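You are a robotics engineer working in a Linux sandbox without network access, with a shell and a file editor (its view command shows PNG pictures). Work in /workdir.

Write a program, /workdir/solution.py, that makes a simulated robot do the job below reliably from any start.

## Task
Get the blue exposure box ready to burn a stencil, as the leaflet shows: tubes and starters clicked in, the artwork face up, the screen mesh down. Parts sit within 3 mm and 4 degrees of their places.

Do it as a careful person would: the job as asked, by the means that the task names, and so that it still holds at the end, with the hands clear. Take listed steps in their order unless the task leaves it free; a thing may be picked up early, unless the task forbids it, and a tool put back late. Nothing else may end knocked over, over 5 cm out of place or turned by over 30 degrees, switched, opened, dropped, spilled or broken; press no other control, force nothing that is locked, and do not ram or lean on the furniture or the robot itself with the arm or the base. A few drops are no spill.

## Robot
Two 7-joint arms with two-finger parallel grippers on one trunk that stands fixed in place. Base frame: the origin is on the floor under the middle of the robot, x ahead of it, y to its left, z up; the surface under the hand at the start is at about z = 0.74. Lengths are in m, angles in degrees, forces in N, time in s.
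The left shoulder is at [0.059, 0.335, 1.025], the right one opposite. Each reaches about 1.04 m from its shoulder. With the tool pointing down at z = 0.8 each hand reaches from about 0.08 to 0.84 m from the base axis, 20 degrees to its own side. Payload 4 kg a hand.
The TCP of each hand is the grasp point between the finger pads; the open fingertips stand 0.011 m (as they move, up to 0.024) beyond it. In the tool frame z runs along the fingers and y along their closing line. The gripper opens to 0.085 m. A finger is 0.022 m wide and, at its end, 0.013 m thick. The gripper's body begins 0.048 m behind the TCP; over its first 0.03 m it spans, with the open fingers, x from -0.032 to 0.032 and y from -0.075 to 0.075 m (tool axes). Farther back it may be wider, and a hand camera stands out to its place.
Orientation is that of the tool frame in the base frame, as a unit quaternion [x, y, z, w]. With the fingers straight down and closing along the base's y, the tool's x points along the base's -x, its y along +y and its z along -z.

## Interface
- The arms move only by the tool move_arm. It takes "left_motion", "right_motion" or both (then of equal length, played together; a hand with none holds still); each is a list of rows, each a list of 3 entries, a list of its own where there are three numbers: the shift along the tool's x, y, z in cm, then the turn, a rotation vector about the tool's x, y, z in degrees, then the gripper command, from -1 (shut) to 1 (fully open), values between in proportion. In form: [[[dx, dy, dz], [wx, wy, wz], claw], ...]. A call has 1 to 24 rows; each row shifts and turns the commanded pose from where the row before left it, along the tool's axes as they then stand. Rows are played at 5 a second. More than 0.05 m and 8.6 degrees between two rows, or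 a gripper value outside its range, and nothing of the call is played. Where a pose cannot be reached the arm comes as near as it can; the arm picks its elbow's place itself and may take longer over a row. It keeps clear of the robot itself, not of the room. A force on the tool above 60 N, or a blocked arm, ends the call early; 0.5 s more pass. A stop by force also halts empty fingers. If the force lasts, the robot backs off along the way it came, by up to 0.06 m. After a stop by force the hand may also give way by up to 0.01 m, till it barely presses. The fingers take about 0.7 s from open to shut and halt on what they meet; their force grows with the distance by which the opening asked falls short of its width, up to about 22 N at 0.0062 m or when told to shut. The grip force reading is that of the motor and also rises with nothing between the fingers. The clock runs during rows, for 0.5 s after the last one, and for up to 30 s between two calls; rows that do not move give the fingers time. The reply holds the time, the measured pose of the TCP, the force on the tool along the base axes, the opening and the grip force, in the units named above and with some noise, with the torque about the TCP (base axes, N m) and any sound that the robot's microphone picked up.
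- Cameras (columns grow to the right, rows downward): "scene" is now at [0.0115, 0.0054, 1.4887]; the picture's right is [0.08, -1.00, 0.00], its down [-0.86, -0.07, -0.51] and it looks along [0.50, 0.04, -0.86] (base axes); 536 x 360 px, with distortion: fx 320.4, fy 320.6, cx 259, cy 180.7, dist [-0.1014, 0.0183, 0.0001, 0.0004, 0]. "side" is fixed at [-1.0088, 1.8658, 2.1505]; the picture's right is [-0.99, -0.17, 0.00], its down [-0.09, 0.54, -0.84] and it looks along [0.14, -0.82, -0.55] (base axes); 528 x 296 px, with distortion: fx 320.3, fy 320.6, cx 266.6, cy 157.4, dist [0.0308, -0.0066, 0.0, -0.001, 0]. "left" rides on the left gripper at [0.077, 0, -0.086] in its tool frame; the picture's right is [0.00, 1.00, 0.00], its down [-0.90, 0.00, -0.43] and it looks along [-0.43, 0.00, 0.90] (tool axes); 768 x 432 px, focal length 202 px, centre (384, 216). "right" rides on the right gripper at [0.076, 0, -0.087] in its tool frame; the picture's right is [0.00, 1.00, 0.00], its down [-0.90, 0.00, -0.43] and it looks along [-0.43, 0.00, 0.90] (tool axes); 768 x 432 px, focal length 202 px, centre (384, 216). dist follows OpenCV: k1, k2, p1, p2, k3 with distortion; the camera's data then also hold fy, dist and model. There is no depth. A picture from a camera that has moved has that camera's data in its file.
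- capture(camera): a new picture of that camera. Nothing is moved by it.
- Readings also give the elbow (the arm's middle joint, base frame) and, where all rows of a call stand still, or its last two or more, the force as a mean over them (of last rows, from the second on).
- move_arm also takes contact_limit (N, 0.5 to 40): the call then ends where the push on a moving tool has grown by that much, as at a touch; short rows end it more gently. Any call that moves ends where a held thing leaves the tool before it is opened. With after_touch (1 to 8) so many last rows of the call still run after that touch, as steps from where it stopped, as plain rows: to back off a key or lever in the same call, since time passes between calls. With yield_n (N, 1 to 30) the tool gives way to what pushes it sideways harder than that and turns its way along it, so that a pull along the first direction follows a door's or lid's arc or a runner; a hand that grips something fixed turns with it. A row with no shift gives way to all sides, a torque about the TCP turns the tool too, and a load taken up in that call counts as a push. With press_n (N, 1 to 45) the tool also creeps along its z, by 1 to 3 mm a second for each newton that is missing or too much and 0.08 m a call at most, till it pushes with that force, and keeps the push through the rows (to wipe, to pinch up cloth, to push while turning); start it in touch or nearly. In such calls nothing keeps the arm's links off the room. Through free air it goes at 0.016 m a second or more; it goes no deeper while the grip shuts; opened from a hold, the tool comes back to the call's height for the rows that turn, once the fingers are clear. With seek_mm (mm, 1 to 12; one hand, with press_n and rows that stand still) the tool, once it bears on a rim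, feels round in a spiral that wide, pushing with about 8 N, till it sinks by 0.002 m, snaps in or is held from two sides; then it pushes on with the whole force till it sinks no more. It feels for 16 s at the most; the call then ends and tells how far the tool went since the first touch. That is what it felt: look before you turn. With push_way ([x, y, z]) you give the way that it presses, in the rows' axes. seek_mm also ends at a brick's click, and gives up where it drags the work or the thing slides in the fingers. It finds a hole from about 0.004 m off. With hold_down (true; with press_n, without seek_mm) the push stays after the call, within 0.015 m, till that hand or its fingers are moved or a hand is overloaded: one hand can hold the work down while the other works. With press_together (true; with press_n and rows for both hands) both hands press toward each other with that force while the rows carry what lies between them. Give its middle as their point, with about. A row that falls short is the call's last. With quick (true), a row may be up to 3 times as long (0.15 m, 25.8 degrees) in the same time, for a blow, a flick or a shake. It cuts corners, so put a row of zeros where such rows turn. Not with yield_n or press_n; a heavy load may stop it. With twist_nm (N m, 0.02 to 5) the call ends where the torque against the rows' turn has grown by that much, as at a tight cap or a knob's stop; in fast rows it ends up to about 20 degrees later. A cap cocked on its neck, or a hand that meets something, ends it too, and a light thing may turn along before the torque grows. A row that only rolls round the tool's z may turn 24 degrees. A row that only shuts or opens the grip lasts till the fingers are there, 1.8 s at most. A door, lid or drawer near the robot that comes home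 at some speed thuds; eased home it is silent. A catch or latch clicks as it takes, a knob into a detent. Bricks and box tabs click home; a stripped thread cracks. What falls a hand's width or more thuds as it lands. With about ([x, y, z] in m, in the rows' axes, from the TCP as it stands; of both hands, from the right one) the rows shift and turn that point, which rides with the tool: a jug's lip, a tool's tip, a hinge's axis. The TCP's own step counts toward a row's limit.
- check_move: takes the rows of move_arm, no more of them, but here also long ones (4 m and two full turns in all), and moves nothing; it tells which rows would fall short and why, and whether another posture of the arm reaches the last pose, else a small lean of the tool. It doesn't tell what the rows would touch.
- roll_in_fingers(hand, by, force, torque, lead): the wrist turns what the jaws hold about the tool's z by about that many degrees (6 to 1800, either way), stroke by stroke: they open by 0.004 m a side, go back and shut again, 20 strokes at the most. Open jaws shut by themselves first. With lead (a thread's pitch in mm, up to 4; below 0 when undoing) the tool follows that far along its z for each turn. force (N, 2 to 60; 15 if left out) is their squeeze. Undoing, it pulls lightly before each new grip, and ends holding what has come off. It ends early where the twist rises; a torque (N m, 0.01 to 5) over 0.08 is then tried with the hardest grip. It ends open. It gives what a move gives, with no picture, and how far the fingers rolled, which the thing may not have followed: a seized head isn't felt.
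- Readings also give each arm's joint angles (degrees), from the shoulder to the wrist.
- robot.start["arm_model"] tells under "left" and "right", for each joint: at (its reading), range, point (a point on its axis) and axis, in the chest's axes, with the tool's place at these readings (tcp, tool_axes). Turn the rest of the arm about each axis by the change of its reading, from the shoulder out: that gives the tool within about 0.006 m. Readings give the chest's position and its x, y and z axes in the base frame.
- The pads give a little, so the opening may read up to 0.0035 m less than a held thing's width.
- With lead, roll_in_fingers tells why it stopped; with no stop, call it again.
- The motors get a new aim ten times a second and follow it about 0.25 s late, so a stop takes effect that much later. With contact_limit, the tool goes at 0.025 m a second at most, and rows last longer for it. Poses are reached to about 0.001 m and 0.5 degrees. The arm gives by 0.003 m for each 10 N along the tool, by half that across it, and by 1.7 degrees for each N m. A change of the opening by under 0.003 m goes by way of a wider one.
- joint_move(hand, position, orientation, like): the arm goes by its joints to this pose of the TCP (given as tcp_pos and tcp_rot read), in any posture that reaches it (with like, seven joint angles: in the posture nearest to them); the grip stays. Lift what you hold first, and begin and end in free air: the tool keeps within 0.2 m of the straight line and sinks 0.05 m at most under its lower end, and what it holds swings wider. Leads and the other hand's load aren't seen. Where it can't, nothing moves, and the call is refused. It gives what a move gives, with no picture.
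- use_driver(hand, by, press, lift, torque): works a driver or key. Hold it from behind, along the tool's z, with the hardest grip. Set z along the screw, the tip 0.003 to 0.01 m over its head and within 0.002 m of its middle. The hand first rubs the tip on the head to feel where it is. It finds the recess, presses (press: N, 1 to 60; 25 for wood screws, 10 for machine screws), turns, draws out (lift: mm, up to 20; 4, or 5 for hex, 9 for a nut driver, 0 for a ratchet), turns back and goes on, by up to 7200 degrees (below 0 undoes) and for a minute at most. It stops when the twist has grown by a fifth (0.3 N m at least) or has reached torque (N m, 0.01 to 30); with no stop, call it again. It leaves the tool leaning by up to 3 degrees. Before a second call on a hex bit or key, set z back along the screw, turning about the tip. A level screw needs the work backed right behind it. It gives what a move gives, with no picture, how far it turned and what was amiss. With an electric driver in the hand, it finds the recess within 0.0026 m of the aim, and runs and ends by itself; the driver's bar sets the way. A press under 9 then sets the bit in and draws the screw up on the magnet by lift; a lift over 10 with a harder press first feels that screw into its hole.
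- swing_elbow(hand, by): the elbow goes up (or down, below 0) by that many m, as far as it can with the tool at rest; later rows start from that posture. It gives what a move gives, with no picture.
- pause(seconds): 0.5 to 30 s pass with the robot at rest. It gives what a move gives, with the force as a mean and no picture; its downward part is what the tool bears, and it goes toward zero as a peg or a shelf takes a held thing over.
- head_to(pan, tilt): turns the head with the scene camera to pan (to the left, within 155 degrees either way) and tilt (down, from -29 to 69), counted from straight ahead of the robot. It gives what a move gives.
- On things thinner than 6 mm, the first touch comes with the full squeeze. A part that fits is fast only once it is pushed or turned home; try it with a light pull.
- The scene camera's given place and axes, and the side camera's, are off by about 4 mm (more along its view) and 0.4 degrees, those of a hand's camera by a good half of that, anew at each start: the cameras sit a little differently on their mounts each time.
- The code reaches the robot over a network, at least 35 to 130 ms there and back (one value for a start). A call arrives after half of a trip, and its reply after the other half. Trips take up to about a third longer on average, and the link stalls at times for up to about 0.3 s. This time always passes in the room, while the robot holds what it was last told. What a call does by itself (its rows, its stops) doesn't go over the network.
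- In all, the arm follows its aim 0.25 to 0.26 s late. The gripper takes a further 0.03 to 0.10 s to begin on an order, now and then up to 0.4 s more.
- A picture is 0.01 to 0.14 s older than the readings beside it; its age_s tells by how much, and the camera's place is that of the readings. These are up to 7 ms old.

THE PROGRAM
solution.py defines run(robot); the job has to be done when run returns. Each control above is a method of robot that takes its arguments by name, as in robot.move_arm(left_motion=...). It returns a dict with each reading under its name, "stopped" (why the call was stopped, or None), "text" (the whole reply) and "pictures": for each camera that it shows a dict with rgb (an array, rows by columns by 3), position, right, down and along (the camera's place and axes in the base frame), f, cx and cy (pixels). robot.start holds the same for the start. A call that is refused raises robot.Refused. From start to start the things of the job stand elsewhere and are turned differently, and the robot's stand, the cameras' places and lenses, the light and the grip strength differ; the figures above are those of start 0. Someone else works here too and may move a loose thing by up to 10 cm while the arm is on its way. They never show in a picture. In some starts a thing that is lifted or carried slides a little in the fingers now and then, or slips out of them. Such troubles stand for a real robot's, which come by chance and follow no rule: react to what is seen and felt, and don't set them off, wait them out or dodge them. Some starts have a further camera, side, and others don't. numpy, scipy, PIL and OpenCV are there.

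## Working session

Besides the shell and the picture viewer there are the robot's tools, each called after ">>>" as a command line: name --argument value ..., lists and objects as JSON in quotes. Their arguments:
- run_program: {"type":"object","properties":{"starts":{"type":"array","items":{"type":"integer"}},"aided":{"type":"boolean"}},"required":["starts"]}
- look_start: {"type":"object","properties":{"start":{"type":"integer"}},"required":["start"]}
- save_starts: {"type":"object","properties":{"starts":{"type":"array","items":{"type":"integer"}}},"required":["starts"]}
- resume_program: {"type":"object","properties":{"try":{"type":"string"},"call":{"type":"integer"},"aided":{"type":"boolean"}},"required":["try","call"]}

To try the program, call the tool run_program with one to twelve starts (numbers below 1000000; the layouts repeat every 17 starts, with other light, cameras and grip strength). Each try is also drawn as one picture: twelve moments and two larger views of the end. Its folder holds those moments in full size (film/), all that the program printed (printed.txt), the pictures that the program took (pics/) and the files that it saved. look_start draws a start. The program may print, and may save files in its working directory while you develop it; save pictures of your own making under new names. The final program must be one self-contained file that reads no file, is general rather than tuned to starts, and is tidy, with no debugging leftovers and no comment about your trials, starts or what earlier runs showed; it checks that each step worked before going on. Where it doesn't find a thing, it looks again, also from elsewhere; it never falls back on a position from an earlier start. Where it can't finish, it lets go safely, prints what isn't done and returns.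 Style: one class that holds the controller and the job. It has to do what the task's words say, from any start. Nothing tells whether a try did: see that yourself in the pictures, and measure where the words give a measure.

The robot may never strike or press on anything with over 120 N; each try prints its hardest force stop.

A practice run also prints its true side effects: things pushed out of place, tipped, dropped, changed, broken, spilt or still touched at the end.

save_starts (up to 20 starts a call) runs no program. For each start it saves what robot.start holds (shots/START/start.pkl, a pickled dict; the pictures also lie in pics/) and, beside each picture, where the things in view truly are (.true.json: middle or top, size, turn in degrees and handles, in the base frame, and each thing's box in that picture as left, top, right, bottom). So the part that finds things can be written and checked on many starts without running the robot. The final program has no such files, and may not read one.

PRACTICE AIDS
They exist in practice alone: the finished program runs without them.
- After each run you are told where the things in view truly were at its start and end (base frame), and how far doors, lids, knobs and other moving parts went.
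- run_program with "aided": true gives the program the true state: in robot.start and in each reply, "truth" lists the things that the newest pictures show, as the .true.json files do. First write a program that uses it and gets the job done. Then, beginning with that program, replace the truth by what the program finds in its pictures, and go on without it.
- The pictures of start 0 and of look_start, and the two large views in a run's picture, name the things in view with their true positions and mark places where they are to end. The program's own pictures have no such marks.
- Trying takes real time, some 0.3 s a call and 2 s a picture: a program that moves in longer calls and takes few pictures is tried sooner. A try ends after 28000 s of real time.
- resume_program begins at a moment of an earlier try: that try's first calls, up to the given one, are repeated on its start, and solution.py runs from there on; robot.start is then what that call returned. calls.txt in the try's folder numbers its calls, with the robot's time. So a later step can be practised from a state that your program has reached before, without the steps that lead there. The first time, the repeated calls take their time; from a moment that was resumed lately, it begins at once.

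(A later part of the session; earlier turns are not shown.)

```bash
cd /workdir; cat > base.py <<'EOF'
import numpy as np, cv2, pickle, time, os
from scipy.spatial.transform import Rotation as Rot
np.set_printoptions(precision=4, suppress=True, linewidth=160)
def down(yaw, pitch=0.0):
    """tool pointing down; yaw: heading of the camera's forward (deg); pitch: fingers lean forward"""
    return Rot.from_euler('z', yaw, degrees=True) * Rot.from_euler('y', 180-pitch, degrees=True)
class B:
    def __init__(s, robot):
        s.r=robot; s.last=robot.start; s.grip={'left':1.0,'right':1.0}; s.n=0; s.shots=[]
    def pose(s,h):
        return np.array(s.last[h+'_tcp_pos']), Rot.from_quat(s.last[h+'_tcp_rot'])
    def rows(s,h,p,R,g,step=0.045,turn=8.0):
        p0,R0=s.pose(h)
        rv=(R0.inv()*R).as_rotvec()
        n=int(max(1,np.ceil(np.linalg.norm(p-p0)/step),np.ceil(np.degrees(np.linalg.norm(rv))/turn)))
        out=[]
        for i in range(n):
            Ri=R0*Rot.from_rotvec(rv*i/n)
            out.append([list(map(float,Ri.inv().apply((p-p0)/n)*100)),list(map(float,np.degrees(rv)/n)),float(g)])
        return out
    def go(s,h,p,R=None,g=None,step=0.045,turn=8.0,hold=0,**kw):
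        if g is not None: s.grip[h]=g
        if R is None: R=s.pose(h)[1]
        p=np.array(p,float)
        rows=s.rows(h,p,R,s.grip[h],step,turn)+[[[0,0,0],[0,0,0],float(s.grip[h])]]*hold
        for i in range(0,len(rows),24):
            s.last=s.r.move_arm(**{h+'_motion':rows[i:i+24]},**kw)
            if s.last['stopped']: break
        q,Q=s.pose(h)
        print('go',h,p,'err mm',(q-p)*1000,'deg',np.degrees((Q*R.inv()).as_rotvec()),'F',s.last[h+'_contact_force'],'gap',s.last[h+'_finger_gap'],'J',s.last[h+'_joint angles'],s.last['stopped'],'t',s.last['clock'],list(s.last['pictures']), s.extra())
        return s.last
    def extra(s):
        keep=[l for l in s.last['text'].split('\n') if not l.startswith(('left_','right_','clock','chest','head pan'))]
        return ' / '.join(keep)
    def shot(s,c,name):
        r=s.r.capture(camera=c)
        p=r['pictures'][c]
        cv2.imwrite(name+'.png',p['rgb'][:,:,::-1])
        pickle.dump({'pic':p,'truth':r.get('truth'),'read':{k:v for k,v in r.items() if k not in('pictures','truth')}},open(name+'.pkl','wb'))
        return p
EOF
cat > body.py <<'EOF'
def run(robot):
    b=B(robot)
    print(os.getcwd(), os.listdir('.'), os.path.exists('/workdir/base.py'))
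    print([a for a in dir(robot) if not a.startswith('_')])
    print(robot.start['truth'])
    b.go('right',[0.5,-0.25,1.05])
    # leaflet
    for i,(y,z) in enumerate([(0.20,0.97),(0.10,0.97),(0.0,0.97)]):
        b.go('left',[0.76,y,z+0.045],down(7,25))
        b.shot('left',f'leaf{i}')
    for i,(y,z) in enumerate([(0.0,0.88),(0.10,0.88),(0.2,0.88)]):
        b.go('left',[0.75,y,z+0.03],down(7,25))
        b.shot('left',f'leafb{i}')
    b.go('left',[0.55,0.058,0.95],down(0,0))
    b.shot('left','box0')
    b.go('left',[0.52,0.058,0.86],down(0,0))
    b.shot('left','box1')
    b.go('left',[0.48,0.058,0.84],down(0,0))
    b.shot('left','box2')
    b.go('left',[0.48,0.41,0.84],down(0,0))
    b.shot('left','art')
    b.go('left',[0.66,0.48,0.86],down(0,0))
    b.shot('left','deck')
    b.go('left',[0.70,0.1,0.87],down(0,0))
    b.shot('left','pad')
    b.go('right',[0.66,-0.21,0.85],down(0,0))
    b.shot('right','screen')
    b.go('right',[0.42,-0.17,0.80],down(0,0))
    b.shot('right','tube')
    b.go('right',[0.48,-0.4,0.81],down(0,0))
    b.shot('right','starter')
EOF
cat base.py body.py > solution.py
```

```text
(no output)
```

>>> run_program --starts '[0]' --aided true

```text
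start 0: the program ran to its end; ended at 29 s after 31 calls; force stops 0; side effects: none; picture: runs/003_start0/film.png
truly, at the start (base frame, m): exposure box middle [0.469, 0.058, 0.771], turned 92.0 degrees; window deck middle [0.65, 0.48, 0.773], turned -120.0 degrees; artwork plate middle [0.462, 0.41, 0.761], turned -90.0 degrees; coated screen middle [0.656, -0.209, 0.768], turned -91.0 degrees; pressure pad middle [0.698, 0.045, 0.767], turned 90.0 degrees; ring weight middle [0.411, 0.533, 0.758], turned 10.0 degrees; ring weight middle [0.693, 0.186, 0.75], turned 7.0 degrees; lamp tube middle [0.406, -0.166, 0.76], turned -91.0 degrees; lamp tube middle [0.56, -0.345, 0.755], turned 97.0 degrees; lamp starter middle [0.467, -0.432, 0.758], turned 155.0 degrees; lamp starter middle [0.472, -0.369, 0.758], turned 23.0 degrees; lamp board middle [0.559, -0.208, 0.75], turned -91.0 degrees; deck board middle [0.562, 0.41, 0.749], turned -90.0 degrees; leaflet middle [0.877, 0.099, 0.873], turned -83.0 degrees
truly, at the end (base frame, m): exposure box middle [0.469, 0.058, 0.771], turned 92.0 degrees; window deck middle [0.65, 0.48, 0.773], turned -120.0 degrees; artwork plate middle [0.462, 0.41, 0.761], turned -90.0 degrees; coated screen middle [0.656, -0.209, 0.768], turned -91.0 degrees; pressure pad middle [0.698, 0.045, 0.767], turned 90.0 degrees; ring weight middle [0.411, 0.533, 0.758], turned 10.0 degrees; ring weight middle [0.693, 0.186, 0.75], turned 7.0 degrees; lamp tube middle [0.406, -0.166, 0.76], turned -91.0 degrees; lamp tube middle [0.56, -0.345, 0.755], turned 97.0 degrees; lamp starter middle [0.467, -0.432, 0.758], turned 155.0 degrees; lamp starter middle [0.472, -0.369, 0.758], turned 23.0 degrees; leaflet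 middle [0.877, 0.099, 0.873], turned -83.0 degrees; lamp board middle [0.559, -0.208, 0.75], turned -91.0 degrees; deck board middle [0.562, 0.41, 0.749], turned -90.0 degrees
.0] gap 0.0852 J [9.2, 53.1, -33.3, 61.3, 48.7, 56.7, 124.1] None t 10.2 [] left joints allow a turn about the tool's z of: [60.0, -350.0]
go left [0.75 0.2  0.91] err mm [ 0.6 -0.3  1.5] deg [-0.2401  0.1144 -0.1239] F [0.1, -0.2, 0.6] gap 0.0852 J [-2.9, 49.7, -36.2, 69.6, 48.8, 51.5, 129.6] None t 11.6 [] left joints allow a turn about the tool's z of: [50.0, -360.0]
go left [0.55  0.058 0.95 ] err mm [-0.4 -2.  -2.6] deg [ 0.3438 -0.1146  0.    ] F [0.6, 0.4, -0.7] gap 0.0852 J [8.1, 45.9, -45.1, 68.3, 31.7, 77.8, 129.5] None t 13.7 [] left joints allow a turn about the tool's z of: [60.0, -360.0]
go left [0.52  0.058 0.86 ] err mm [ 2.1 -0.4  1.1] deg [0.2292 0.     0.1146] F [0.2, 0.0, -0.9] gap 0.0852 J [7.7, 48.4, -42.8, 81.6, 34.8, 63.7, 123.5] None t 15.1 [] left joints allow a turn about the tool's z of: [70.0, -360.0]
go left [0.48  0.058 0.84 ] err mm [ 0.   2.1 -0.3] deg [-0.2292  0.     -0.3438] F [-0.3, 0.8, 0.2] gap 0.0852 J [7.6, 46.2, -42.6, 91.5, 35.8, 56.5, 118.7] None t 16.3 [] left joints allow a turn about the tool's z of: [80.0, -360.0]
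go left [0.48 0.41 0.84] err mm [-1.7 -1.   1.8] deg [-0.3438  0.1146 -0.1146] F [0.0, -0.3, -0.8] gap 0.0852 J [-42.0, 40.7, -47.5, 105.9, 37.8, 50.7, 156.2] None t 18.7 [] left joints allow a turn about the tool's z of: [40.0, -360.0]
go left [0.66 0.48 0.86] err mm [-0.7  0.7 -2. ] deg [0.4584 0.2292 0.3438] F [-0.4, 0.3, -0.2] gap 0.0852 J [-31.6, 58.4, -43.9, 60.3, 38.2, 74.4, 172.3] None t 20.5 [] left joints allow a turn about the tool's z of: [10.0, -360.0]
go left [0.7  0.1  0.87] err mm [-1.8  0.9 -1.5] deg [ 0.2292 -0.3438 -0.2292] F [-0.1, -0.2, -0.5] gap 0.0852 J [9.2, 65.5, -41.4, 37.7, 37.5, 84.7, 147.0] None t 23.1 [] left joints allow a turn about the tool's z of: [30.0, -340.0]
go right [ 0.66 -0.21  0.85] err mm [-3.  -1.6 -0.9] deg [0.     0.2292 0.    ] F [0.6, 0.2, 0.7] gap 0.0853 J [-6.3, 57.1, -41.1, 63.5, 35.6, 71.2, 147.9] None t 25.1 [] right joints allow a turn about the tool's z of: [360.0, -30.0]
go right [ 0.42 -0.17  0.8 ] err mm [ 0.7  0.2 -1.7] deg [ 0.     -0.1146  0.    ] F [-0.3, 0.6, -0.3] gap 0.0853 J [-2.9, 40.3, -38.9, 114.4, 40.1, 39.3, 118.2] None t 27.3 [] right joints allow a turn about the tool's z of: [360.0, -80.0]
go right [ 0.48 -0.4   0.81] err mm [ 3.4  1.5 -3.2] deg [ 0.2292 -0.1146  0.    ] F [0.6, -0.5, 0.0] gap 0.0853 J [-37.6, 43.6, -43.1, 107.4, 40.9, 45.6, 152.3] None t 29.3 [] right joints allow a turn about the tool's z of: [360.0, -40.0]
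```

```bash
cd /workdir; ls -R runs/003_start0 | head -80; cat runs/003_start0/printed.txt | cut -c1-400 | head -12; cat runs/003_start0/calls.txt | cut -c1-200| head
```

```text
runs/003_start0:
art.pkl
art.png
box0.pkl
box0.png
box1.pkl
box1.png
box2.pkl
box2.png
calls.txt
deck.pkl
deck.png
film
film.png
leaf0.pkl
leaf0.png
leaf1.pkl
leaf1.png
leaf2.pkl
leaf2.png
leafb0.pkl
leafb0.png
leafb1.pkl
leafb1.png
leafb2.pkl
leafb2.png
pad.pkl
pad.png
pics
printed.txt
screen.pkl
screen.png
solution.py
starter.pkl
starter.png
tube.pkl
tube.png

runs/003_start0/film:
00_0s.png
01_0s.png
02_7s.png
03_7s.png
04_12s.png
05_12s.png
06_19s.png
07_19s.png
08_25s.png
09_25s.png
10_29s.png
11_29s.png

runs/003_start0/pics:
000_left.json
000_left.png
000_right.json
000_right.png
000_scene.json
000_scene.png
000_side.json
000_side.png
003_left.json
003_left.png
005_left.json
005_left.png
008_left.json
008_left.png
010_left.json
010_left.png
012_left.json
012_left.png
015_left.json
015_left.png
017_left.json
017_left.png
019_left.json
019_left.png
021_left.json
021_left.png
024_left.json
/workdir/runs/003_start0 ['.link', 'solution.py', 'printed.txt', 'pics'] True
['Refused', 'start']
[{'name': 'exposure box', 'centre': [0.469, 0.058, 0.771], 'size': [0.22, 0.17, 0.062], 'yaw': 92.0, 'tilt': 0, 'foot_top_z': [0.74, 0.802]}, {'name': 'window deck', 'centre': [0.65, 0.48, 0.773], 'size': [0.22, 0.17, 0.031], 'yaw': -120.0, 'tilt': 0, 'foot_top_z': [0.758, 0.789]}, {'name': 'artwork plate', 'centre': [0.462, 0.41, 0.761], 'size': [0.11, 0.056, 0.006], 'yaw': -90.0, 'tilt': 0, 'foo
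go right [ 0.5  -0.25  1.05] err mm [ 0.7 -1.1  2.2] deg [ 0.2292 -0.1146  0.    ] F [0.2, 0.2, 0.1] gap 0.0853 J [-22.9, 27.5, -52.7, 80.6, 21.6, 82.3, 150.6] None t 1.0 [] right joints allow a turn about the tool's z of: [350.0, -60.0]
go left [0.76  0.2   1.015] err mm [0.9 0.2 1.8] deg [ 0.0812  0.3583 -0.0467] F [-0.5, -0.2, -0.6] gap 0.0852 J [-1.4, 46.7, -38.9, 54.8, 43.0, 66.9, 139.7] None t 2.9 [] left joints allow a turn about the tool's z of: [40.0, -350.0]
go left [0.76  0.1   1.015] err mm [-0.8  2.4 -1. ] deg [ 0.0674 -0.2278  0.1759] F [0.7, 0.1, 0.3] gap 0.0852 J [10.9, 50.5, -35.9, 46.4, 44.9, 71.2, 133.7] None t 4.3 [] left joints allow a turn about the tool's z of: [40.0, -330.0]
go left [0.76  0.    1.015] err mm [ 0.3 -1.6  1.6] deg [ 0.012  -0.3432 -0.0737] F [0.8, 0.2, 0.4] gap 0.0852 J [25.9, 60.1, -32.6, 22.7, 46.1, 82.1, 135.3] None t 6.5 [] left joints allow a turn about the tool's z of: [40.0, -320.0]
go left [0.75 0.   0.91] err mm [-1.  -1.8 -0.5] deg [-0.1532  0.1197  0.0124] F [0.0, -0.1, -0.2] gap 0.0852 J [21.5, 60.1, -32.6, 44.7, 49.2, 65.9, 122.8] None t 8.7 [] left joints allow a turn about the tool's z of: [50.0, -320.0]
go left [0.75 0.1  0.91] err mm [-1.   1.6 -1.1] deg [-0.1697 -0.0182  0.1295] F [0.3, 1.3, 0.0] gap 0.0852 J [9.2, 53.1, -33.3, 61.3, 48.7, 56.7, 124.1] None t 10.2 [] left joints allow a turn about the tool's z of: [60.0, -350.0]
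go left [0.75 0.2  0.91] err mm [ 0.6 -0.3  1.5] deg [-0.2401  0.1144 -0.1239] F [0.1, -0.2, 0.6] gap 0.0852 J [-2.9, 49.7, -36.2, 69.6, 48.8, 51.5, 129.6] None t 11.6 [] left joints allow a turn about the tool's z of: [50.0, -360.0]
go left [0.55  0.058 0.95 ] err mm [-0.4 -2.  -2.6] deg [ 0.3438 -0.1146  0.    ] F [0.6, 0.4, -0.7] gap 0.0852 J [8.1, 45.9, -45.1, 68.3, 31.7, 77.8, 129.5] None t 13.7 [] left joints allow a turn about the tool's z of: [60.0, -360.0]
go left [0.52  0.058 0.86 ] err mm [ 2.1 -0.4  1.1] deg [0.2292 0.     0.1146] F [0.2, 0.0, -0.9] gap 0.0852 J [7.7, 48.4, -42.8, 81.6, 34.8, 63.7, 123.5] None t 15.1 [] left joints allow a turn about the tool's z of: [70.0, -360.0]
1 1.0 s move_arm
2 2.9 s move_arm
3 3.0 s capture
4 4.3 s move_arm
5 4.4 s capture
6 6.5 s move_arm
7 6.6 s capture
8 8.7 s move_arm
9 8.8 s capture
10 10.2 s move_arm
```

View /workdir/runs/003_start0/film.png

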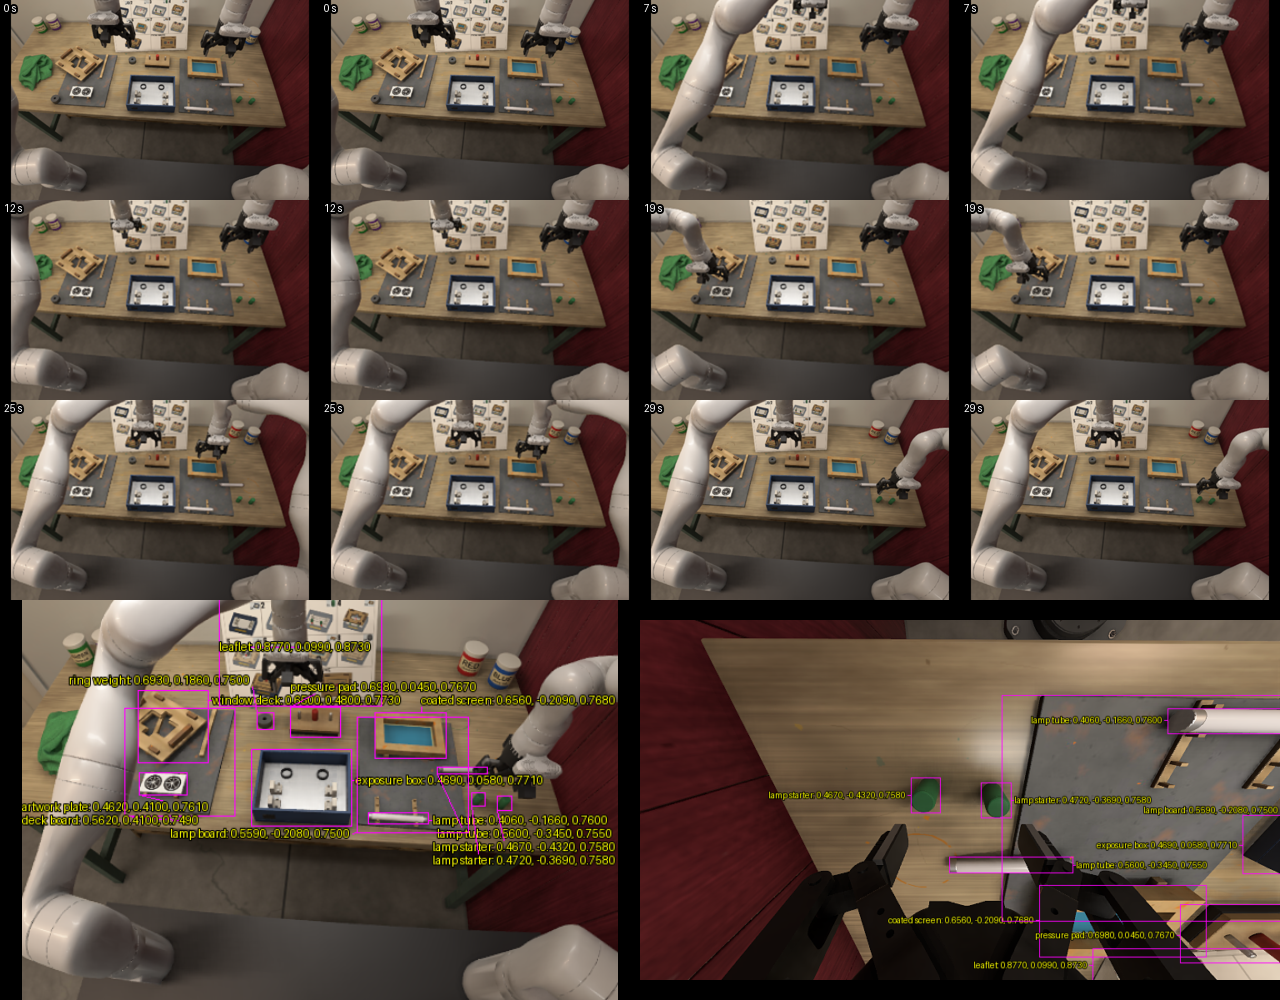

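```bash
cd /workdir; python3 -c "
import cv2,numpy as np
d='runs/003_start0/'
c=[cv2.imread(d+n+'.png')[::-1,::-1] for n in ['leaf0','leaf1','leaf2','leafb2','leafb1','leafb0']]
cv2.imwrite('v/a.png',np.vstack([np.hstack([c[i],c[i+3]]) for i in range(3)]))
"
```

```text
(no output)
```

View /workdir/v/a.png

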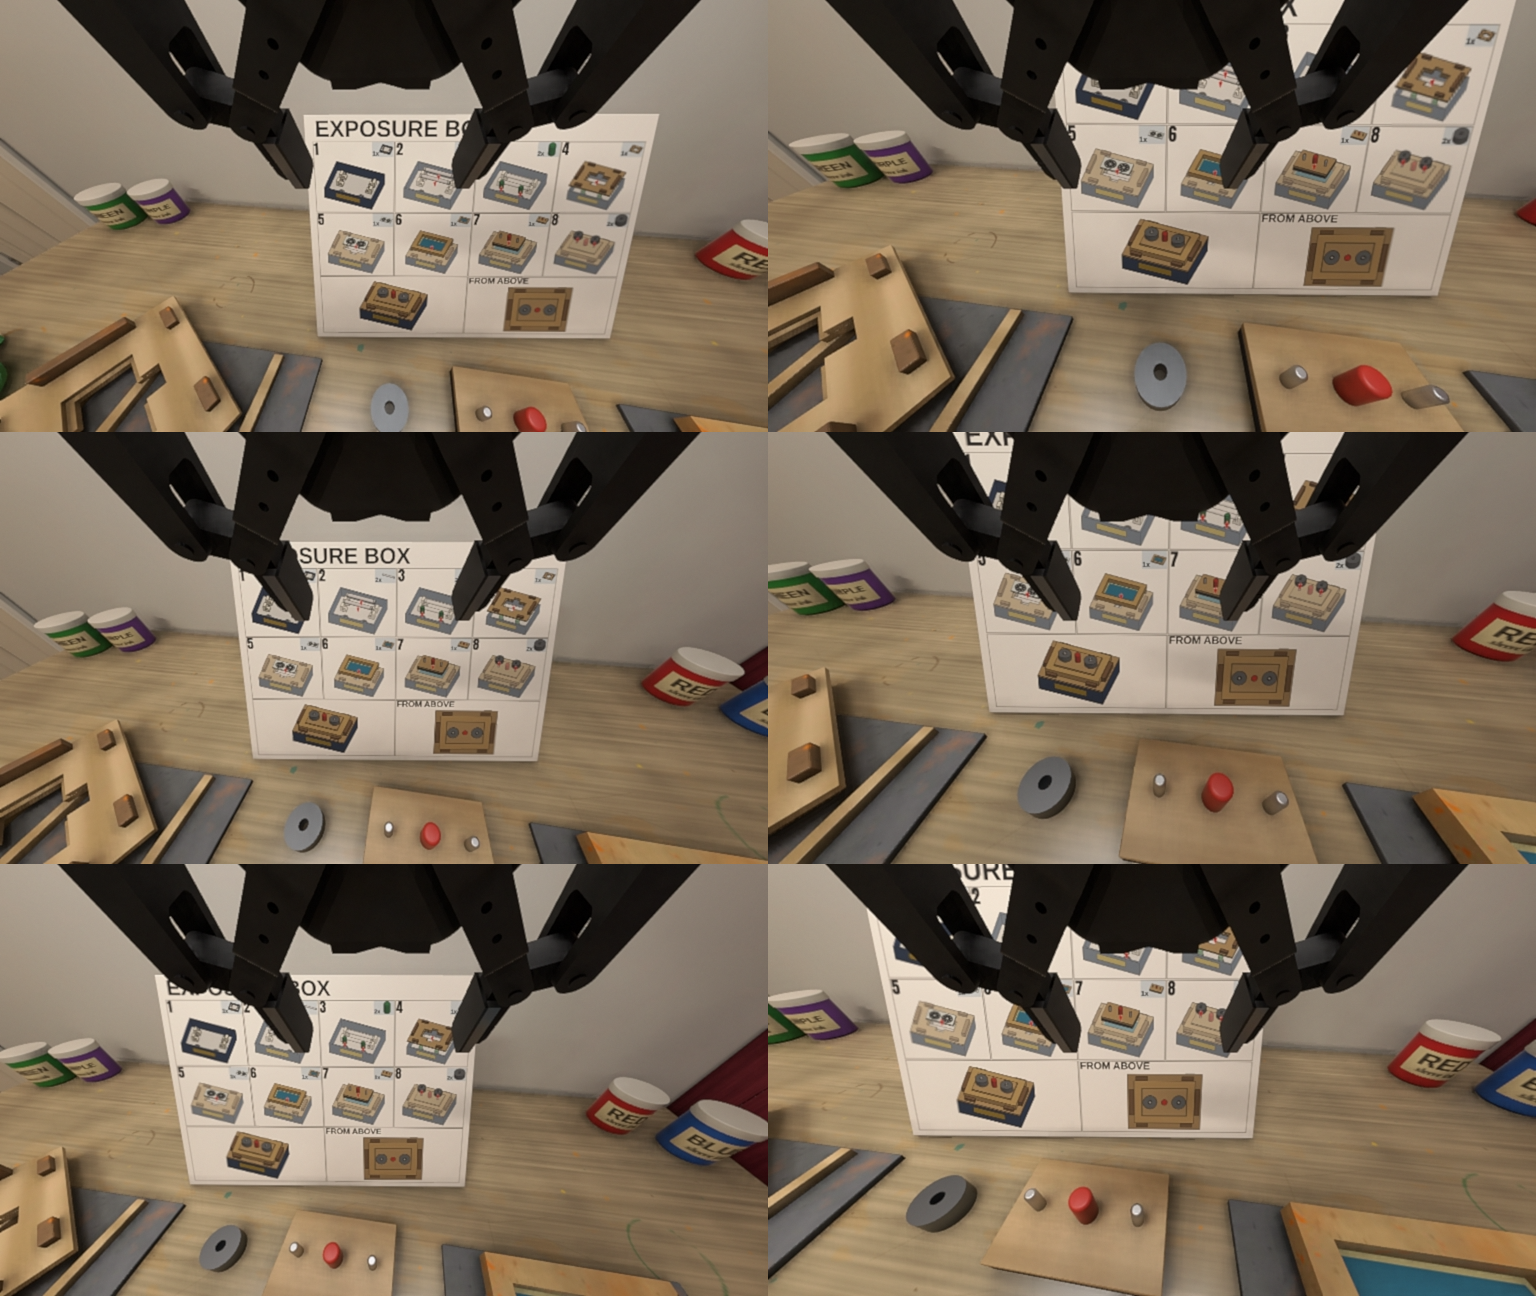

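```bash
cd /workdir; python3 -c "
import cv2,numpy as np
d='runs/003_start0/'
c=[cv2.imread(d+n+'.png')[::-1,::-1] for n in ['box0','box1','box2','art','deck','pad','screen','tube']]
cv2.imwrite('v/a.png',np.vstack([np.hstack([c[i*2],c[i*2+1]]) for i in range(2)]))
cv2.imwrite('v/b.png',np.vstack([np.hstack([c[i*2],c[i*2+1]]) for i in range(2,4)]))
"
```

```text
(no output)
```

View /workdir/v/a.png

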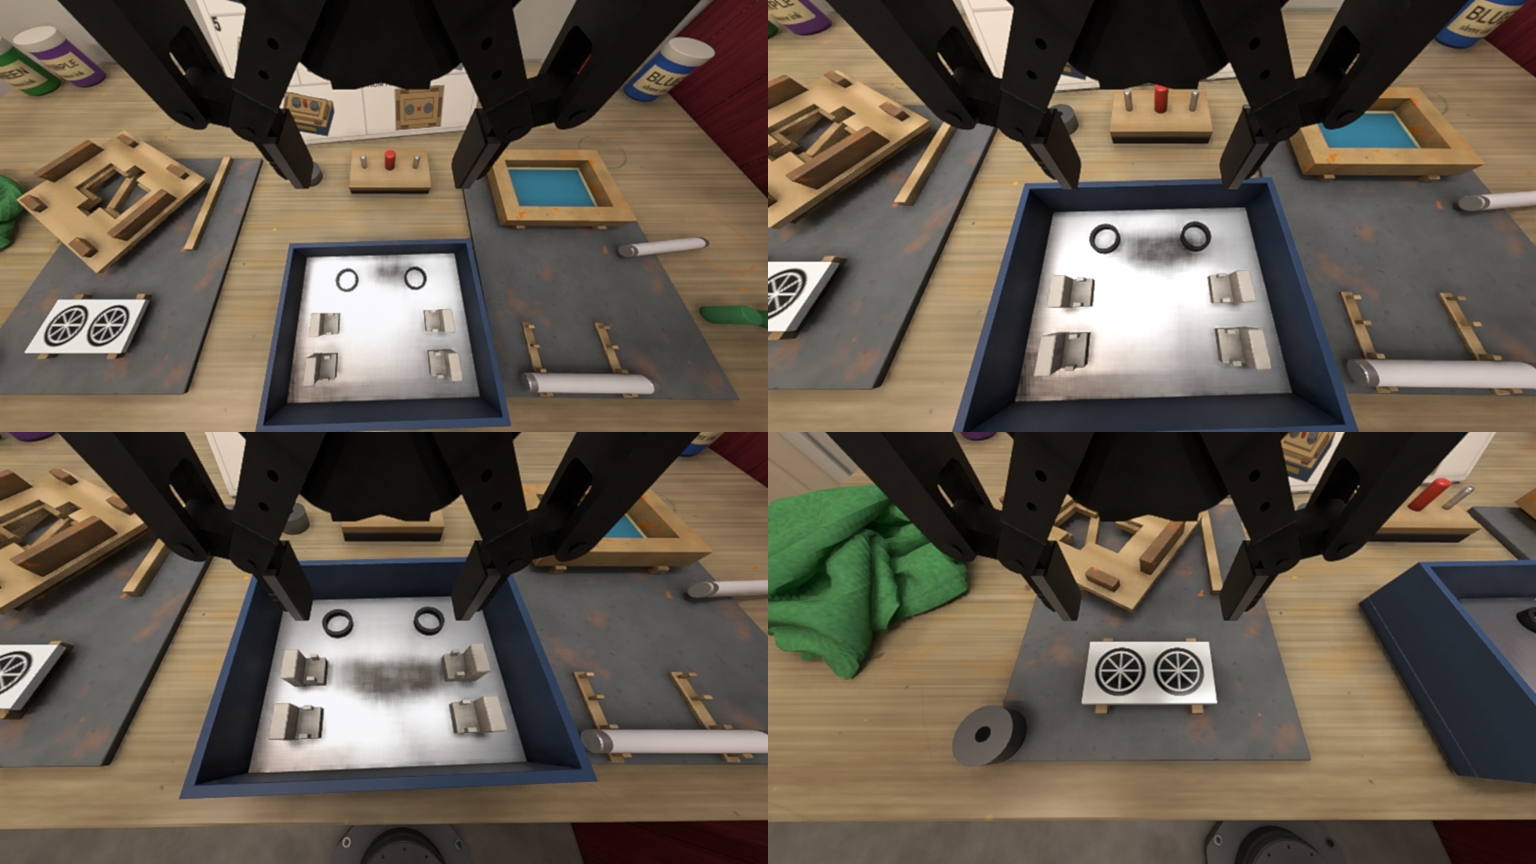

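View /workdir/v/b.png

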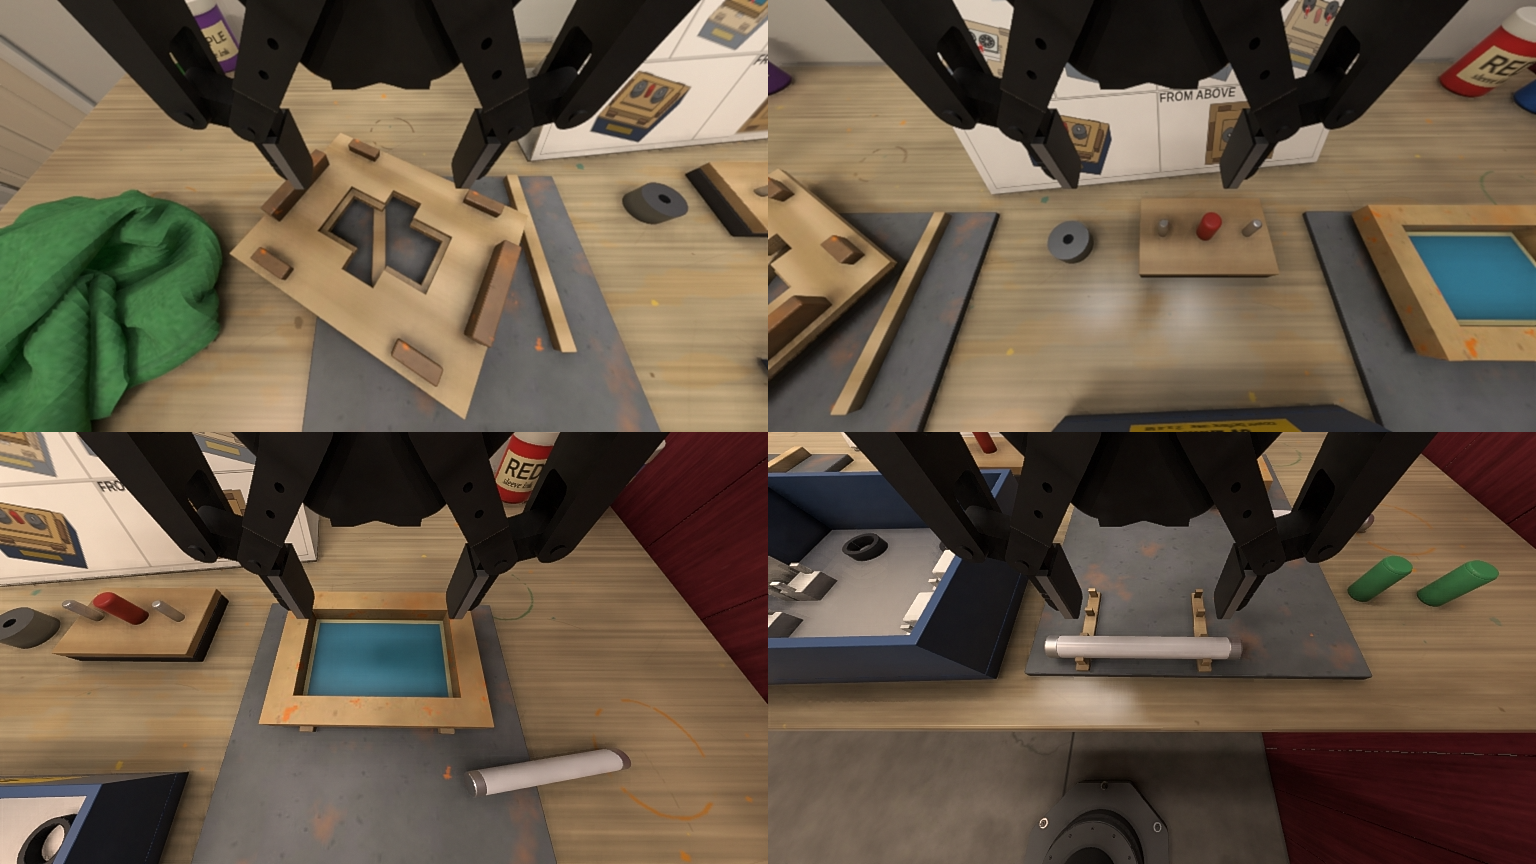

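```bash
cd /workdir; python3 - <<'EOF'
s=open('base.py').read()
s=s.replace("s.n=0; s.shots=[]","s.n=0; s.shots=[]; s.cmd={h:s.pose(h) for h in('left','right')}")
s=s.replace("        p0,R0=s.pose(h)\n        rv","        p0,R0=s.cmd[h]\n        rv")
s=s.replace("if R is None: R=s.pose(h)[1]","if R is None: R=s.cmd[h][1]")
s=s.replace("        q,Q=s.pose(h)\n","        q,Q=s.pose(h)\n        s.cmd[h]=(q,Q) if s.last['stopped'] else (p,R)\n")
s=s.replace("'J',s.last[h+'_joint angles'],","'J',np.round(s.last[h+'_joint angles']).astype(int),").replace(",list(s.last['pictures'])","")
s=s.replace("'chest','head pan'","'chest','head pan','left joints allow','right joints allow'")
s+='''
    def wait(s,t=0.5):
        s.last=s.r.pause(seconds=t)
        for h in('left','right'):
            q,Q=s.pose(h); p,R=s.cmd[h]
            print('  wait',h,'err',(q-p)*1000,np.degrees((Q*R.inv()).as_rotvec()),s.last[h+'_contact_force'],end='')
        print(s.extra())
'''
open('base.py','w').write(s)
EOF
cat > body.py <<'EOF'
def run(robot):
    b=B(robot)
    b.go('right',[0.45,-0.3,1.05])
    def orbit(h,name,c,z,yaws,pitch=0,back=0.0):
        for y in yaws:
            R=down(y,pitch)
            f=np.array([np.cos(np.radians(y)),np.sin(np.radians(y)),0])
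            b.go(h,np.array([c[0],c[1],z])+f*back,R,hold=2)
            b.shot(h,f'{name}_{y}_{pitch}')
    # leaflet
    for i,(x,y,z) in enumerate([(0.865,0.24,0.955),(0.875,0.14,0.955),(0.885,0.04,0.955),(0.895,-0.04,0.955)]):
        b.go('left',[x-0.03,y,z+0.02],down(7,40),hold=2)
        b.shot('left',f'leaf{i}')
    for i,(x,y,z) in enumerate([(0.85,-0.04,0.89),(0.84,0.04,0.89),(0.83,0.14,0.89),(0.82,0.24,0.89)]):
        b.go('left',[x-0.03,y,z+0.02],down(7,40),hold=2)
        b.shot('left',f'leafb{i}')
    b.go('left',[0.6,0.1,0.92],down(0))
    b.wait(); b.wait(1)
    orbit('left','box',(0.469,0.058),0.83,[0,45,90,135,180,225,270],0,0.03)
    orbit('left','boxlow',(0.469,0.058),0.83,[180,90,0],-20,0.06)
    b.go('left',[0.6,0.3,0.88],down(0))
    b.wait(); b.wait(1)
    orbit('left','pad',(0.698,0.045),0.83,[0,90,180],0,0.02)
    orbit('left','wt',(0.693,0.186),0.79,[180,90,0],0,0.02)
    b.go('left',[0.65,0.48,0.88],down(60))
    orbit('left','deck',(0.65,0.48),0.83,[60,105,150,195,240,285,330],0,0.03)
    orbit('left','art',(0.462,0.41),0.79,[270,180,90,0],0,0.03)
    b.go('left',[0.45,0.35,1.0],down(0))
    b.go('right',[0.65,-0.2,0.9])
    orbit('right','screen',(0.656,-0.209),0.82,[0,-45,-90,-135,-180,-270],0,0.03)
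    orbit('right','tube',(0.406,-0.166),0.79,[-180,-90,0],0,0.03)
    orbit('right','starter',(0.47,-0.4),0.80,[0,-90,-180],0,0.01)
    b.go('right',[0.48,-0.1,0.9],down(-180))
    orbit('right','rbox',(0.469,0.058),0.83,[-180,-90,0],0,0.03)
EOF
cat base.py body.py > solution.py
```

```text
(no output)
```

>>> run_program --starts '[0]' --aided true

```text
start 0: the program ran to its end; ended at 158 s after 111 calls; force stops 0; side effects: none; picture: runs/004_start0/film.png
truly, at the start (base frame, m): exposure box middle [0.469, 0.058, 0.771], turned 92.0 degrees; window deck middle [0.65, 0.48, 0.773], turned -120.0 degrees; artwork plate middle [0.462, 0.41, 0.761], turned -90.0 degrees; coated screen middle [0.656, -0.209, 0.768], turned -91.0 degrees; pressure pad middle [0.698, 0.045, 0.767], turned 90.0 degrees; ring weight middle [0.411, 0.533, 0.758], turned 10.0 degrees; ring weight middle [0.693, 0.186, 0.75], turned 7.0 degrees; lamp tube middle [0.406, -0.166, 0.76], turned -91.0 degrees; lamp tube middle [0.56, -0.345, 0.755], turned 97.0 degrees; lamp starter middle [0.467, -0.432, 0.758], turned 155.0 degrees; lamp starter middle [0.472, -0.369, 0.758], turned 23.0 degrees; lamp board middle [0.559, -0.208, 0.75], turned -91.0 degrees; deck board middle [0.562, 0.41, 0.749], turned -90.0 degrees; leaflet middle [0.877, 0.099, 0.873], turned -83.0 degrees
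truly, at the end (base frame, m): exposure box middle [0.469, 0.058, 0.771], turned 92.0 degrees; window deck middle [0.65, 0.48, 0.773], turned -120.0 degrees; artwork plate middle [0.462, 0.41, 0.761], turned -90.0 degrees; coated screen middle [0.656, -0.209, 0.768], turned -91.0 degrees; pressure pad middle [0.613, 0.085, 0.767], turned 90.0 degrees; ring weight middle [0.411, 0.533, 0.758], turned 10.0 degrees; ring weight middle [0.693, 0.186, 0.75], turned 7.0 degrees; lamp tube middle [0.406, -0.166, 0.76], turned -91.0 degrees; lamp tube middle [0.56, -0.345, 0.755], turned 97.0 degrees; lamp starter middle [0.467, -0.432, 0.758], turned 155.0 degrees; lamp starter middle [0.472, -0.369, 0.758], turned 23.0 degrees; deck board middle [0.562, 0.41, 0.749], turned -90.0 degrees; lamp board middle [0.559, -0.208, 0.75], turned -91.0 degrees; leaflet middle [0.877, 0.099, 0.873], turned -83.0 degrees
2 -40  56  36  72 150] None t 112.1 
go right [ 0.6772 -0.2302  0.82  ] err mm [0.4868 0.0132 1.7   ] deg [-0.1058  0.0438 -0.0282] F [0.4, -0.2, -0.8] gap 0.0853 J [ -4  58 -31  60  28  68 110] None t 114.5 
go right [ 0.656 -0.239  0.82 ] err mm [-0.2  1.   1.6] deg [-0.162 -0.    -0.081] F [0.2, 0.8, -0.6] gap 0.0853 J [ -1  54 -21  67  19  62  69] None t 116.9 
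go right [ 0.6348 -0.2302  0.82  ] err mm [-1.0868  1.4132 -0.5   ] deg [0.1679 0.1936 0.178 ] F [0.1, 0.4, 0.3] gap 0.0853 J [  5  50 -10  73   9  58  29] None t 119.3 
go right [ 0.626 -0.209  0.82 ] err mm [-0.1  0.2  0.6] deg [0.     0.1146 0.2292] F [0.1, 0.5, -0.4] gap 0.0853 J [ 13  49   2  74  -1  57 -11] None t 121.7 
go right [ 0.656 -0.179  0.82 ] err mm [ 0.3 -0.1 -0.1] deg [ 0.081  -0.2429  0.081 ] F [0.0, 1.1, 0.6] gap 0.0853 J [ 25  54  24  66 -21  64 -91] None t 125.3 
go right [ 0.376 -0.166  0.79 ] err mm [-0.2 -1.4 -1.1] deg [ 0.     -0.      0.1146] F [0.6, -0.1, -0.1] gap 0.0853 J [ 27  32  -1 123   1  25 -28] None t 128.9 
go right [ 0.406 -0.196  0.79 ] err mm [ 0.5 -0.4 -0.1] deg [ 0.081  -0.2431 -0.1621] F [0.5, 0.2, 0.2] gap 0.0853 J [  3  36 -25 120  30  30  40] None t 132.5 
go right [ 0.436 -0.166  0.79 ] err mm [0.8 1.7 0. ] deg [ 0.2292  0.     -0.1146] F [0.2, 0.6, -0.8] gap 0.0853 J [ -9  47 -50 111  51  46 110] None t 136.1 
go right [ 0.48 -0.4   0.8 ] err mm [ 2.6 -1.4  2.4] deg [-0.1146 -0.1146 -0.    ] F [-0.4, 0.7, -0.5] gap 0.0853 J [-43  49 -53 107  50  51 144] None t 138.7 the right upper arm leant on something, up to 11 N
go right [ 0.47 -0.41  0.8 ] err mm [0.6 0.2 0.4] deg [-0.081  -0.081   0.1621] F [0.0, -0.4, 0.5] gap 0.0853 J [-32  40 -31 110  31  39  72] None t 142.3 
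go right [ 0.46 -0.4   0.8 ] err mm [ 0.3  1.9 -0.1] deg [ 0.1146 -0.1146 -0.    ] F [0.5, 0.1, -0.2] gap 0.0853 J [-14  34  -6 113   6  33   4] None t 145.9 
go right [ 0.48 -0.1   0.9 ] err mm [-0.1  0.4  1.2] deg [-0.1146 -0.1146 -0.1146] F [1.0, 0.2, -0.2] gap 0.0853 J [ 25  31  -6  92   4  56 -32] None t 148.3 
go right [0.439 0.058 0.83 ] err mm [ 0.1 -2.6  0.2] deg [ 0.1146 -0.     -0.    ] F [0.6, -0.1, 0.2] gap 0.0853 J [ 42  44  -5  84   4  53 -49] None t 150.1 
go right [0.469 0.028 0.83 ] err mm [-0.2  0.2  0.1] deg [ 0.     -0.     -0.1621] F [0.8, 0.4, -0.4] gap 0.0853 J [ 25  48 -29  82  26  57  30] None t 153.7 
go right [0.499 0.058 0.83 ] err mm [1.2 0.6 0.2] deg [-0.1146  0.     -0.1146] F [-0.5, 0.1, -0.4] gap 0.0853 J [ 20  58 -48  71  43  69 111] None t 157.3
```

```bash
cd /workdir; cut -c1-250 runs/004_start0/printed.txt | sed -n '1,40p' | sed 's/F \[[^]]*\] gap [0-9.]*//'; python3 -c "
import cv2,numpy as np
d='runs/004_start0/'
c=[cv2.imread(d+n+'.png')[::-1,::-1] for n in ['leaf0','leaf1','leaf2','leaf3','leafb3','leafb2','leafb1','leafb0']]
cv2.imwrite('v/a.png',np.vstack([np.hstack([c[i][100:,134:634],c[i+1][100:,134:634],c[i+2][100:,134:634],c[i+3][100:,134:634]]) for i in (0,4)]))
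"
```

```text
go right [ 0.45 -0.3   1.05] err mm [ 1.3 -0.9  2.6] deg [ 0.1146 -0.1146  0.    ]  J [-37  20 -56  91  16  78 159] None t 1.4 
go left [0.835 0.24  0.975] err mm [2.  1.1 2.4] deg [0.1231 0.1982 0.0007]  J [ -3  49 -31  64  55  42 129] None t 4.0 
go left [0.845 0.14  0.975] err mm [0.2 2.4 1.8] deg [0.1231 0.1982 0.0007]  J [  8  53 -29  54  56  50 126] None t 5.9 
go left [0.855 0.04  0.975] err mm [0.7 0.4 1.7] deg [0.1231 0.1982 0.0007]  J [ 21  62 -28  34  54  60 128] None t 7.8 
go left [ 0.865 -0.04   0.975] err mm [-3.4 20.   2.6] deg [ 0.0793 -0.2067 -0.14  ]  J [ 31  75 -27   2  53  72 140] None t 9.6 left hand out of reach, approached as far as the arm can: row 2 (row 2: joint 4 at its end (1
go left [ 0.82 -0.04  0.91] err mm [-4.3 21.1 -1.5] deg [ 0.0312 -0.0624 -0.0366]  J [ 27  63 -22  44  57  54 114] None t 11.9 
go left [0.81 0.04 0.91] err mm [-5.3 22.3 -0.4] deg [ 0.0312 -0.0624 -0.0366]  J [ 19  55 -20  62  59  44 110] None t 13.6 
go left [0.8  0.14 0.91] err mm [-4.8 16.7 -0.1] deg [ 0.0312 -0.0624 -0.0366]  J [ 10  48 -19  75  62  35 109] None t 15.4 
go left [0.79 0.24 0.91] err mm [-2.7 18.2  1.2] deg [ 0.0312 -0.0624 -0.0366]  J [ -2  45 -21  83  64  27 113] None t 17.2 
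go left [0.6  0.1  0.92] err mm [-2.9 20.7  1.1] deg [-0.1146 -0.3438 -0.1146]  J [  1  48 -43  67  32  75 138] None t 19.4 
  wait left err [-3.  20.4  0.8] [-0.1146 -0.2292 -0.2292] [-0.3, -0.1, -0.6]  wait right err [ 1.8 -0.6  2.3] [0. 0. 0.] [-0.7, -1.8, -0.1]
  wait left err [-3.  20.4  0.9] [-0.1146 -0.2292 -0.2292] [1.0, -0.8, 0.4]  wait right err [ 1.8 -0.6  2.3] [0. 0. 0.] [-0.6, 0.8, -0.5]
go left [0.499 0.058 0.83 ] err mm [-5.8 22.2  1.9] deg [-0.1146 -0.2292 -0.2292]  J [  6  46 -40  92  35  55 122] None t 23.9 
go left [0.4902 0.0792 0.83  ] err mm [-3.4132 20.7868 -1.7   ] deg [-0.062  -0.1497 -0.0776]  J [ 10  42 -29  96  26  49  85] None t 26.3 
go left [0.469 0.088 0.83 ] err mm [-3.2 19.8 -2.5] deg [-0.081 -0.081  0.081]  J [ 17  38 -18 100  15  44  48] None t 28.8 
go left [0.4478 0.0792 0.83  ] err mm [-3.4868 19.2868 -1.3   ] deg [-0.1936 -0.1679 -0.178 ]  J [ 27  35  -6 104   4  42  10] None t 31.2 
go left [0.439 0.058 0.83 ] err mm [-3.6 19.6 -1.2] deg [ 0.1146 -0.1146  0.    ]  J [ 39  35   7 103  -6  43 -28] None t 33.6 
go left [0.4478 0.0368 0.83  ] err mm [-2.2868 20.0132 -2.1   ] deg [-0.1058 -0.0438  0.0282]  J [ 48  38  19  99 -16  46 -66] None t 36.0 
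go left [0.469 0.028 0.83 ] err mm [-3.7 20.7 -1.8] deg [-0.081  -0.2431 -0.3242]  J [  54   41   31   95  -26   50 -102] None t 38.4 
go left [0.409 0.058 0.83 ] err mm [-3.7 19.9 -0.7] deg [-0.2256 -0.1487 -0.0398]  J [ 64  29  24 124  11  14 -55] None t 42.1 
go left [0.469 0.118 0.83 ] err mm [-3.8 20.2 -0.8] deg [-0.03   -0.0422 -0.2393]  J [-24  49 -58 110  36  37  42] None t 45.7 
go left [0.529 0.058 0.83 ] err mm [-3.9 20.5 -1.3] deg [-0.1128  0.0359  0.0199]  J [  0  72 -69  61  48  93 125] None t 49.3 
go left [0.6  0.3  0.88] err mm [-0.6 19.3  0. ] deg [-0.2292 -0.3438 -0.3438]  J [-32  62 -75  80  59  81 138] None t 52.1 
  wait left err [-0.6 19.3 -0.1] [-0.2292 -0.2292 -0.3438] [0.5, -0.2, -0.3]  wait right err [ 1.8 -0.6  2.3] [0. 0. 0.] [-0.8, -0.5, -0.6]
  wait left err [-0.6 19.3 -0.1] [-0.2292 -0.2292 -0.3438] [0.6, 0.3, 0.1]  wait right err [ 1.8 -0.6  2.3] [0. 0. 0.] [-0.7, 1.0, -0.2]
go left [0.718 0.045 0.83 ] err mm [-4.3 18.6  0.3] deg [-0.2292 -0.2292 -0.3438]  J [ 12  77 -65  27  62  91 144] None t 58.3 
go left [0.698 0.065 0.83 ] err mm [-4.1 18.9 -0.1] deg [-0.3242 -0.3242 -0.1621]  J [  7  72 -58  41  54  85  50] None t 61.9 
go left [0.678 0.045 0.83 ] err mm [-3.6 18.9 -0.8] deg [ 0.1146 -0.1146 -0.3438]  J [ 10  68 -47  45  44  80 -41] None t 65.5 
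go left [0.673 0.186 0.79 ] err mm [-4.2 18.9 -1.1] deg [-0.     -0.1146 -0.3438]  J [ -8  66 -49  63  47  70 -37] None t 67.5 
go left [0.693 0.206 0.79 ] err mm [-2.5 18.3 -1. ] deg [-0.2431 -0.2431 -0.3242]  J [-12  72 -62  58  60  78  52] None t 71.1 
go left [0.713 0.186 0.79 ] err mm [-2.6 19.1 -0.8] deg [ 0.     -0.1146 -0.3438]  J [ -8  77 -70  49  67  84 143] None t 74.7 
go left [0.65 0.48 0.88] err mm [-2.3 21.  -1. ] deg [-0.3397 -0.3285 -0.2544]  J [-41  66 -70  61  59  86 106] None t 77.1 
go left [0.665 0.506 0.83 ] err mm [-4.6    19.0192 -2.2   ] deg [-0.1412 -0.2138 -0.4108]  J [-41  71 -68  58  62  83 108] None t 78.6 
go left [0.6422 0.509  0.83  ] err mm [-1.8354 19.0222 -0.5   ] deg [-0.1396 -0.1819 -0.3679]  J [-42  66 -62  63  56  78  64] None t 81.0 
go left [0.624 0.495 0.83 ] err mm [-1.4192 19.4    -0.5   ] deg [ 0.2214 -0.0593 -0.3796]  J [-42  62 -56  70  50  72  18] None t 83.4 
go left [0.621  0.4722 0.83  ] err mm [-1.7222 19.1646 -1.7   ] deg [ 0.1136  0.015  -0.1816]  J [-38  57 -47  72  42  67 -26] None t 85.8 
go left [0.635 0.454 0.83 ] err mm [-1.8    18.6808 -0.6   ] deg [-0.0992 -0.0573 -0.4108]  J [-31  55 -37  70  33  65 -67] None t 88.3 
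go left [0.6578 0.451  0.83  ] err mm [-2.8646 17.8778 -2.7   ] deg [-0.1608 -0.0212 -0.3679]  J [ -26   55  -27   65   24   65 -106] None t 90.7 
go left [0.676 0.465 0.83 ] err mm [-1.8808 19.1    -1.9   ] deg [-0.1701 -0.1918 -0.2689]  J [ -21   56  -17   58   15   67 -144] None t 93.1 
go left [0.462 0.38  0.79 ] err mm [-0.5 21.9 -2.3] deg [0.081 0.081 0.   ]  J [ -31   40  -30  112   33   36 -111] None t 95.9 
```

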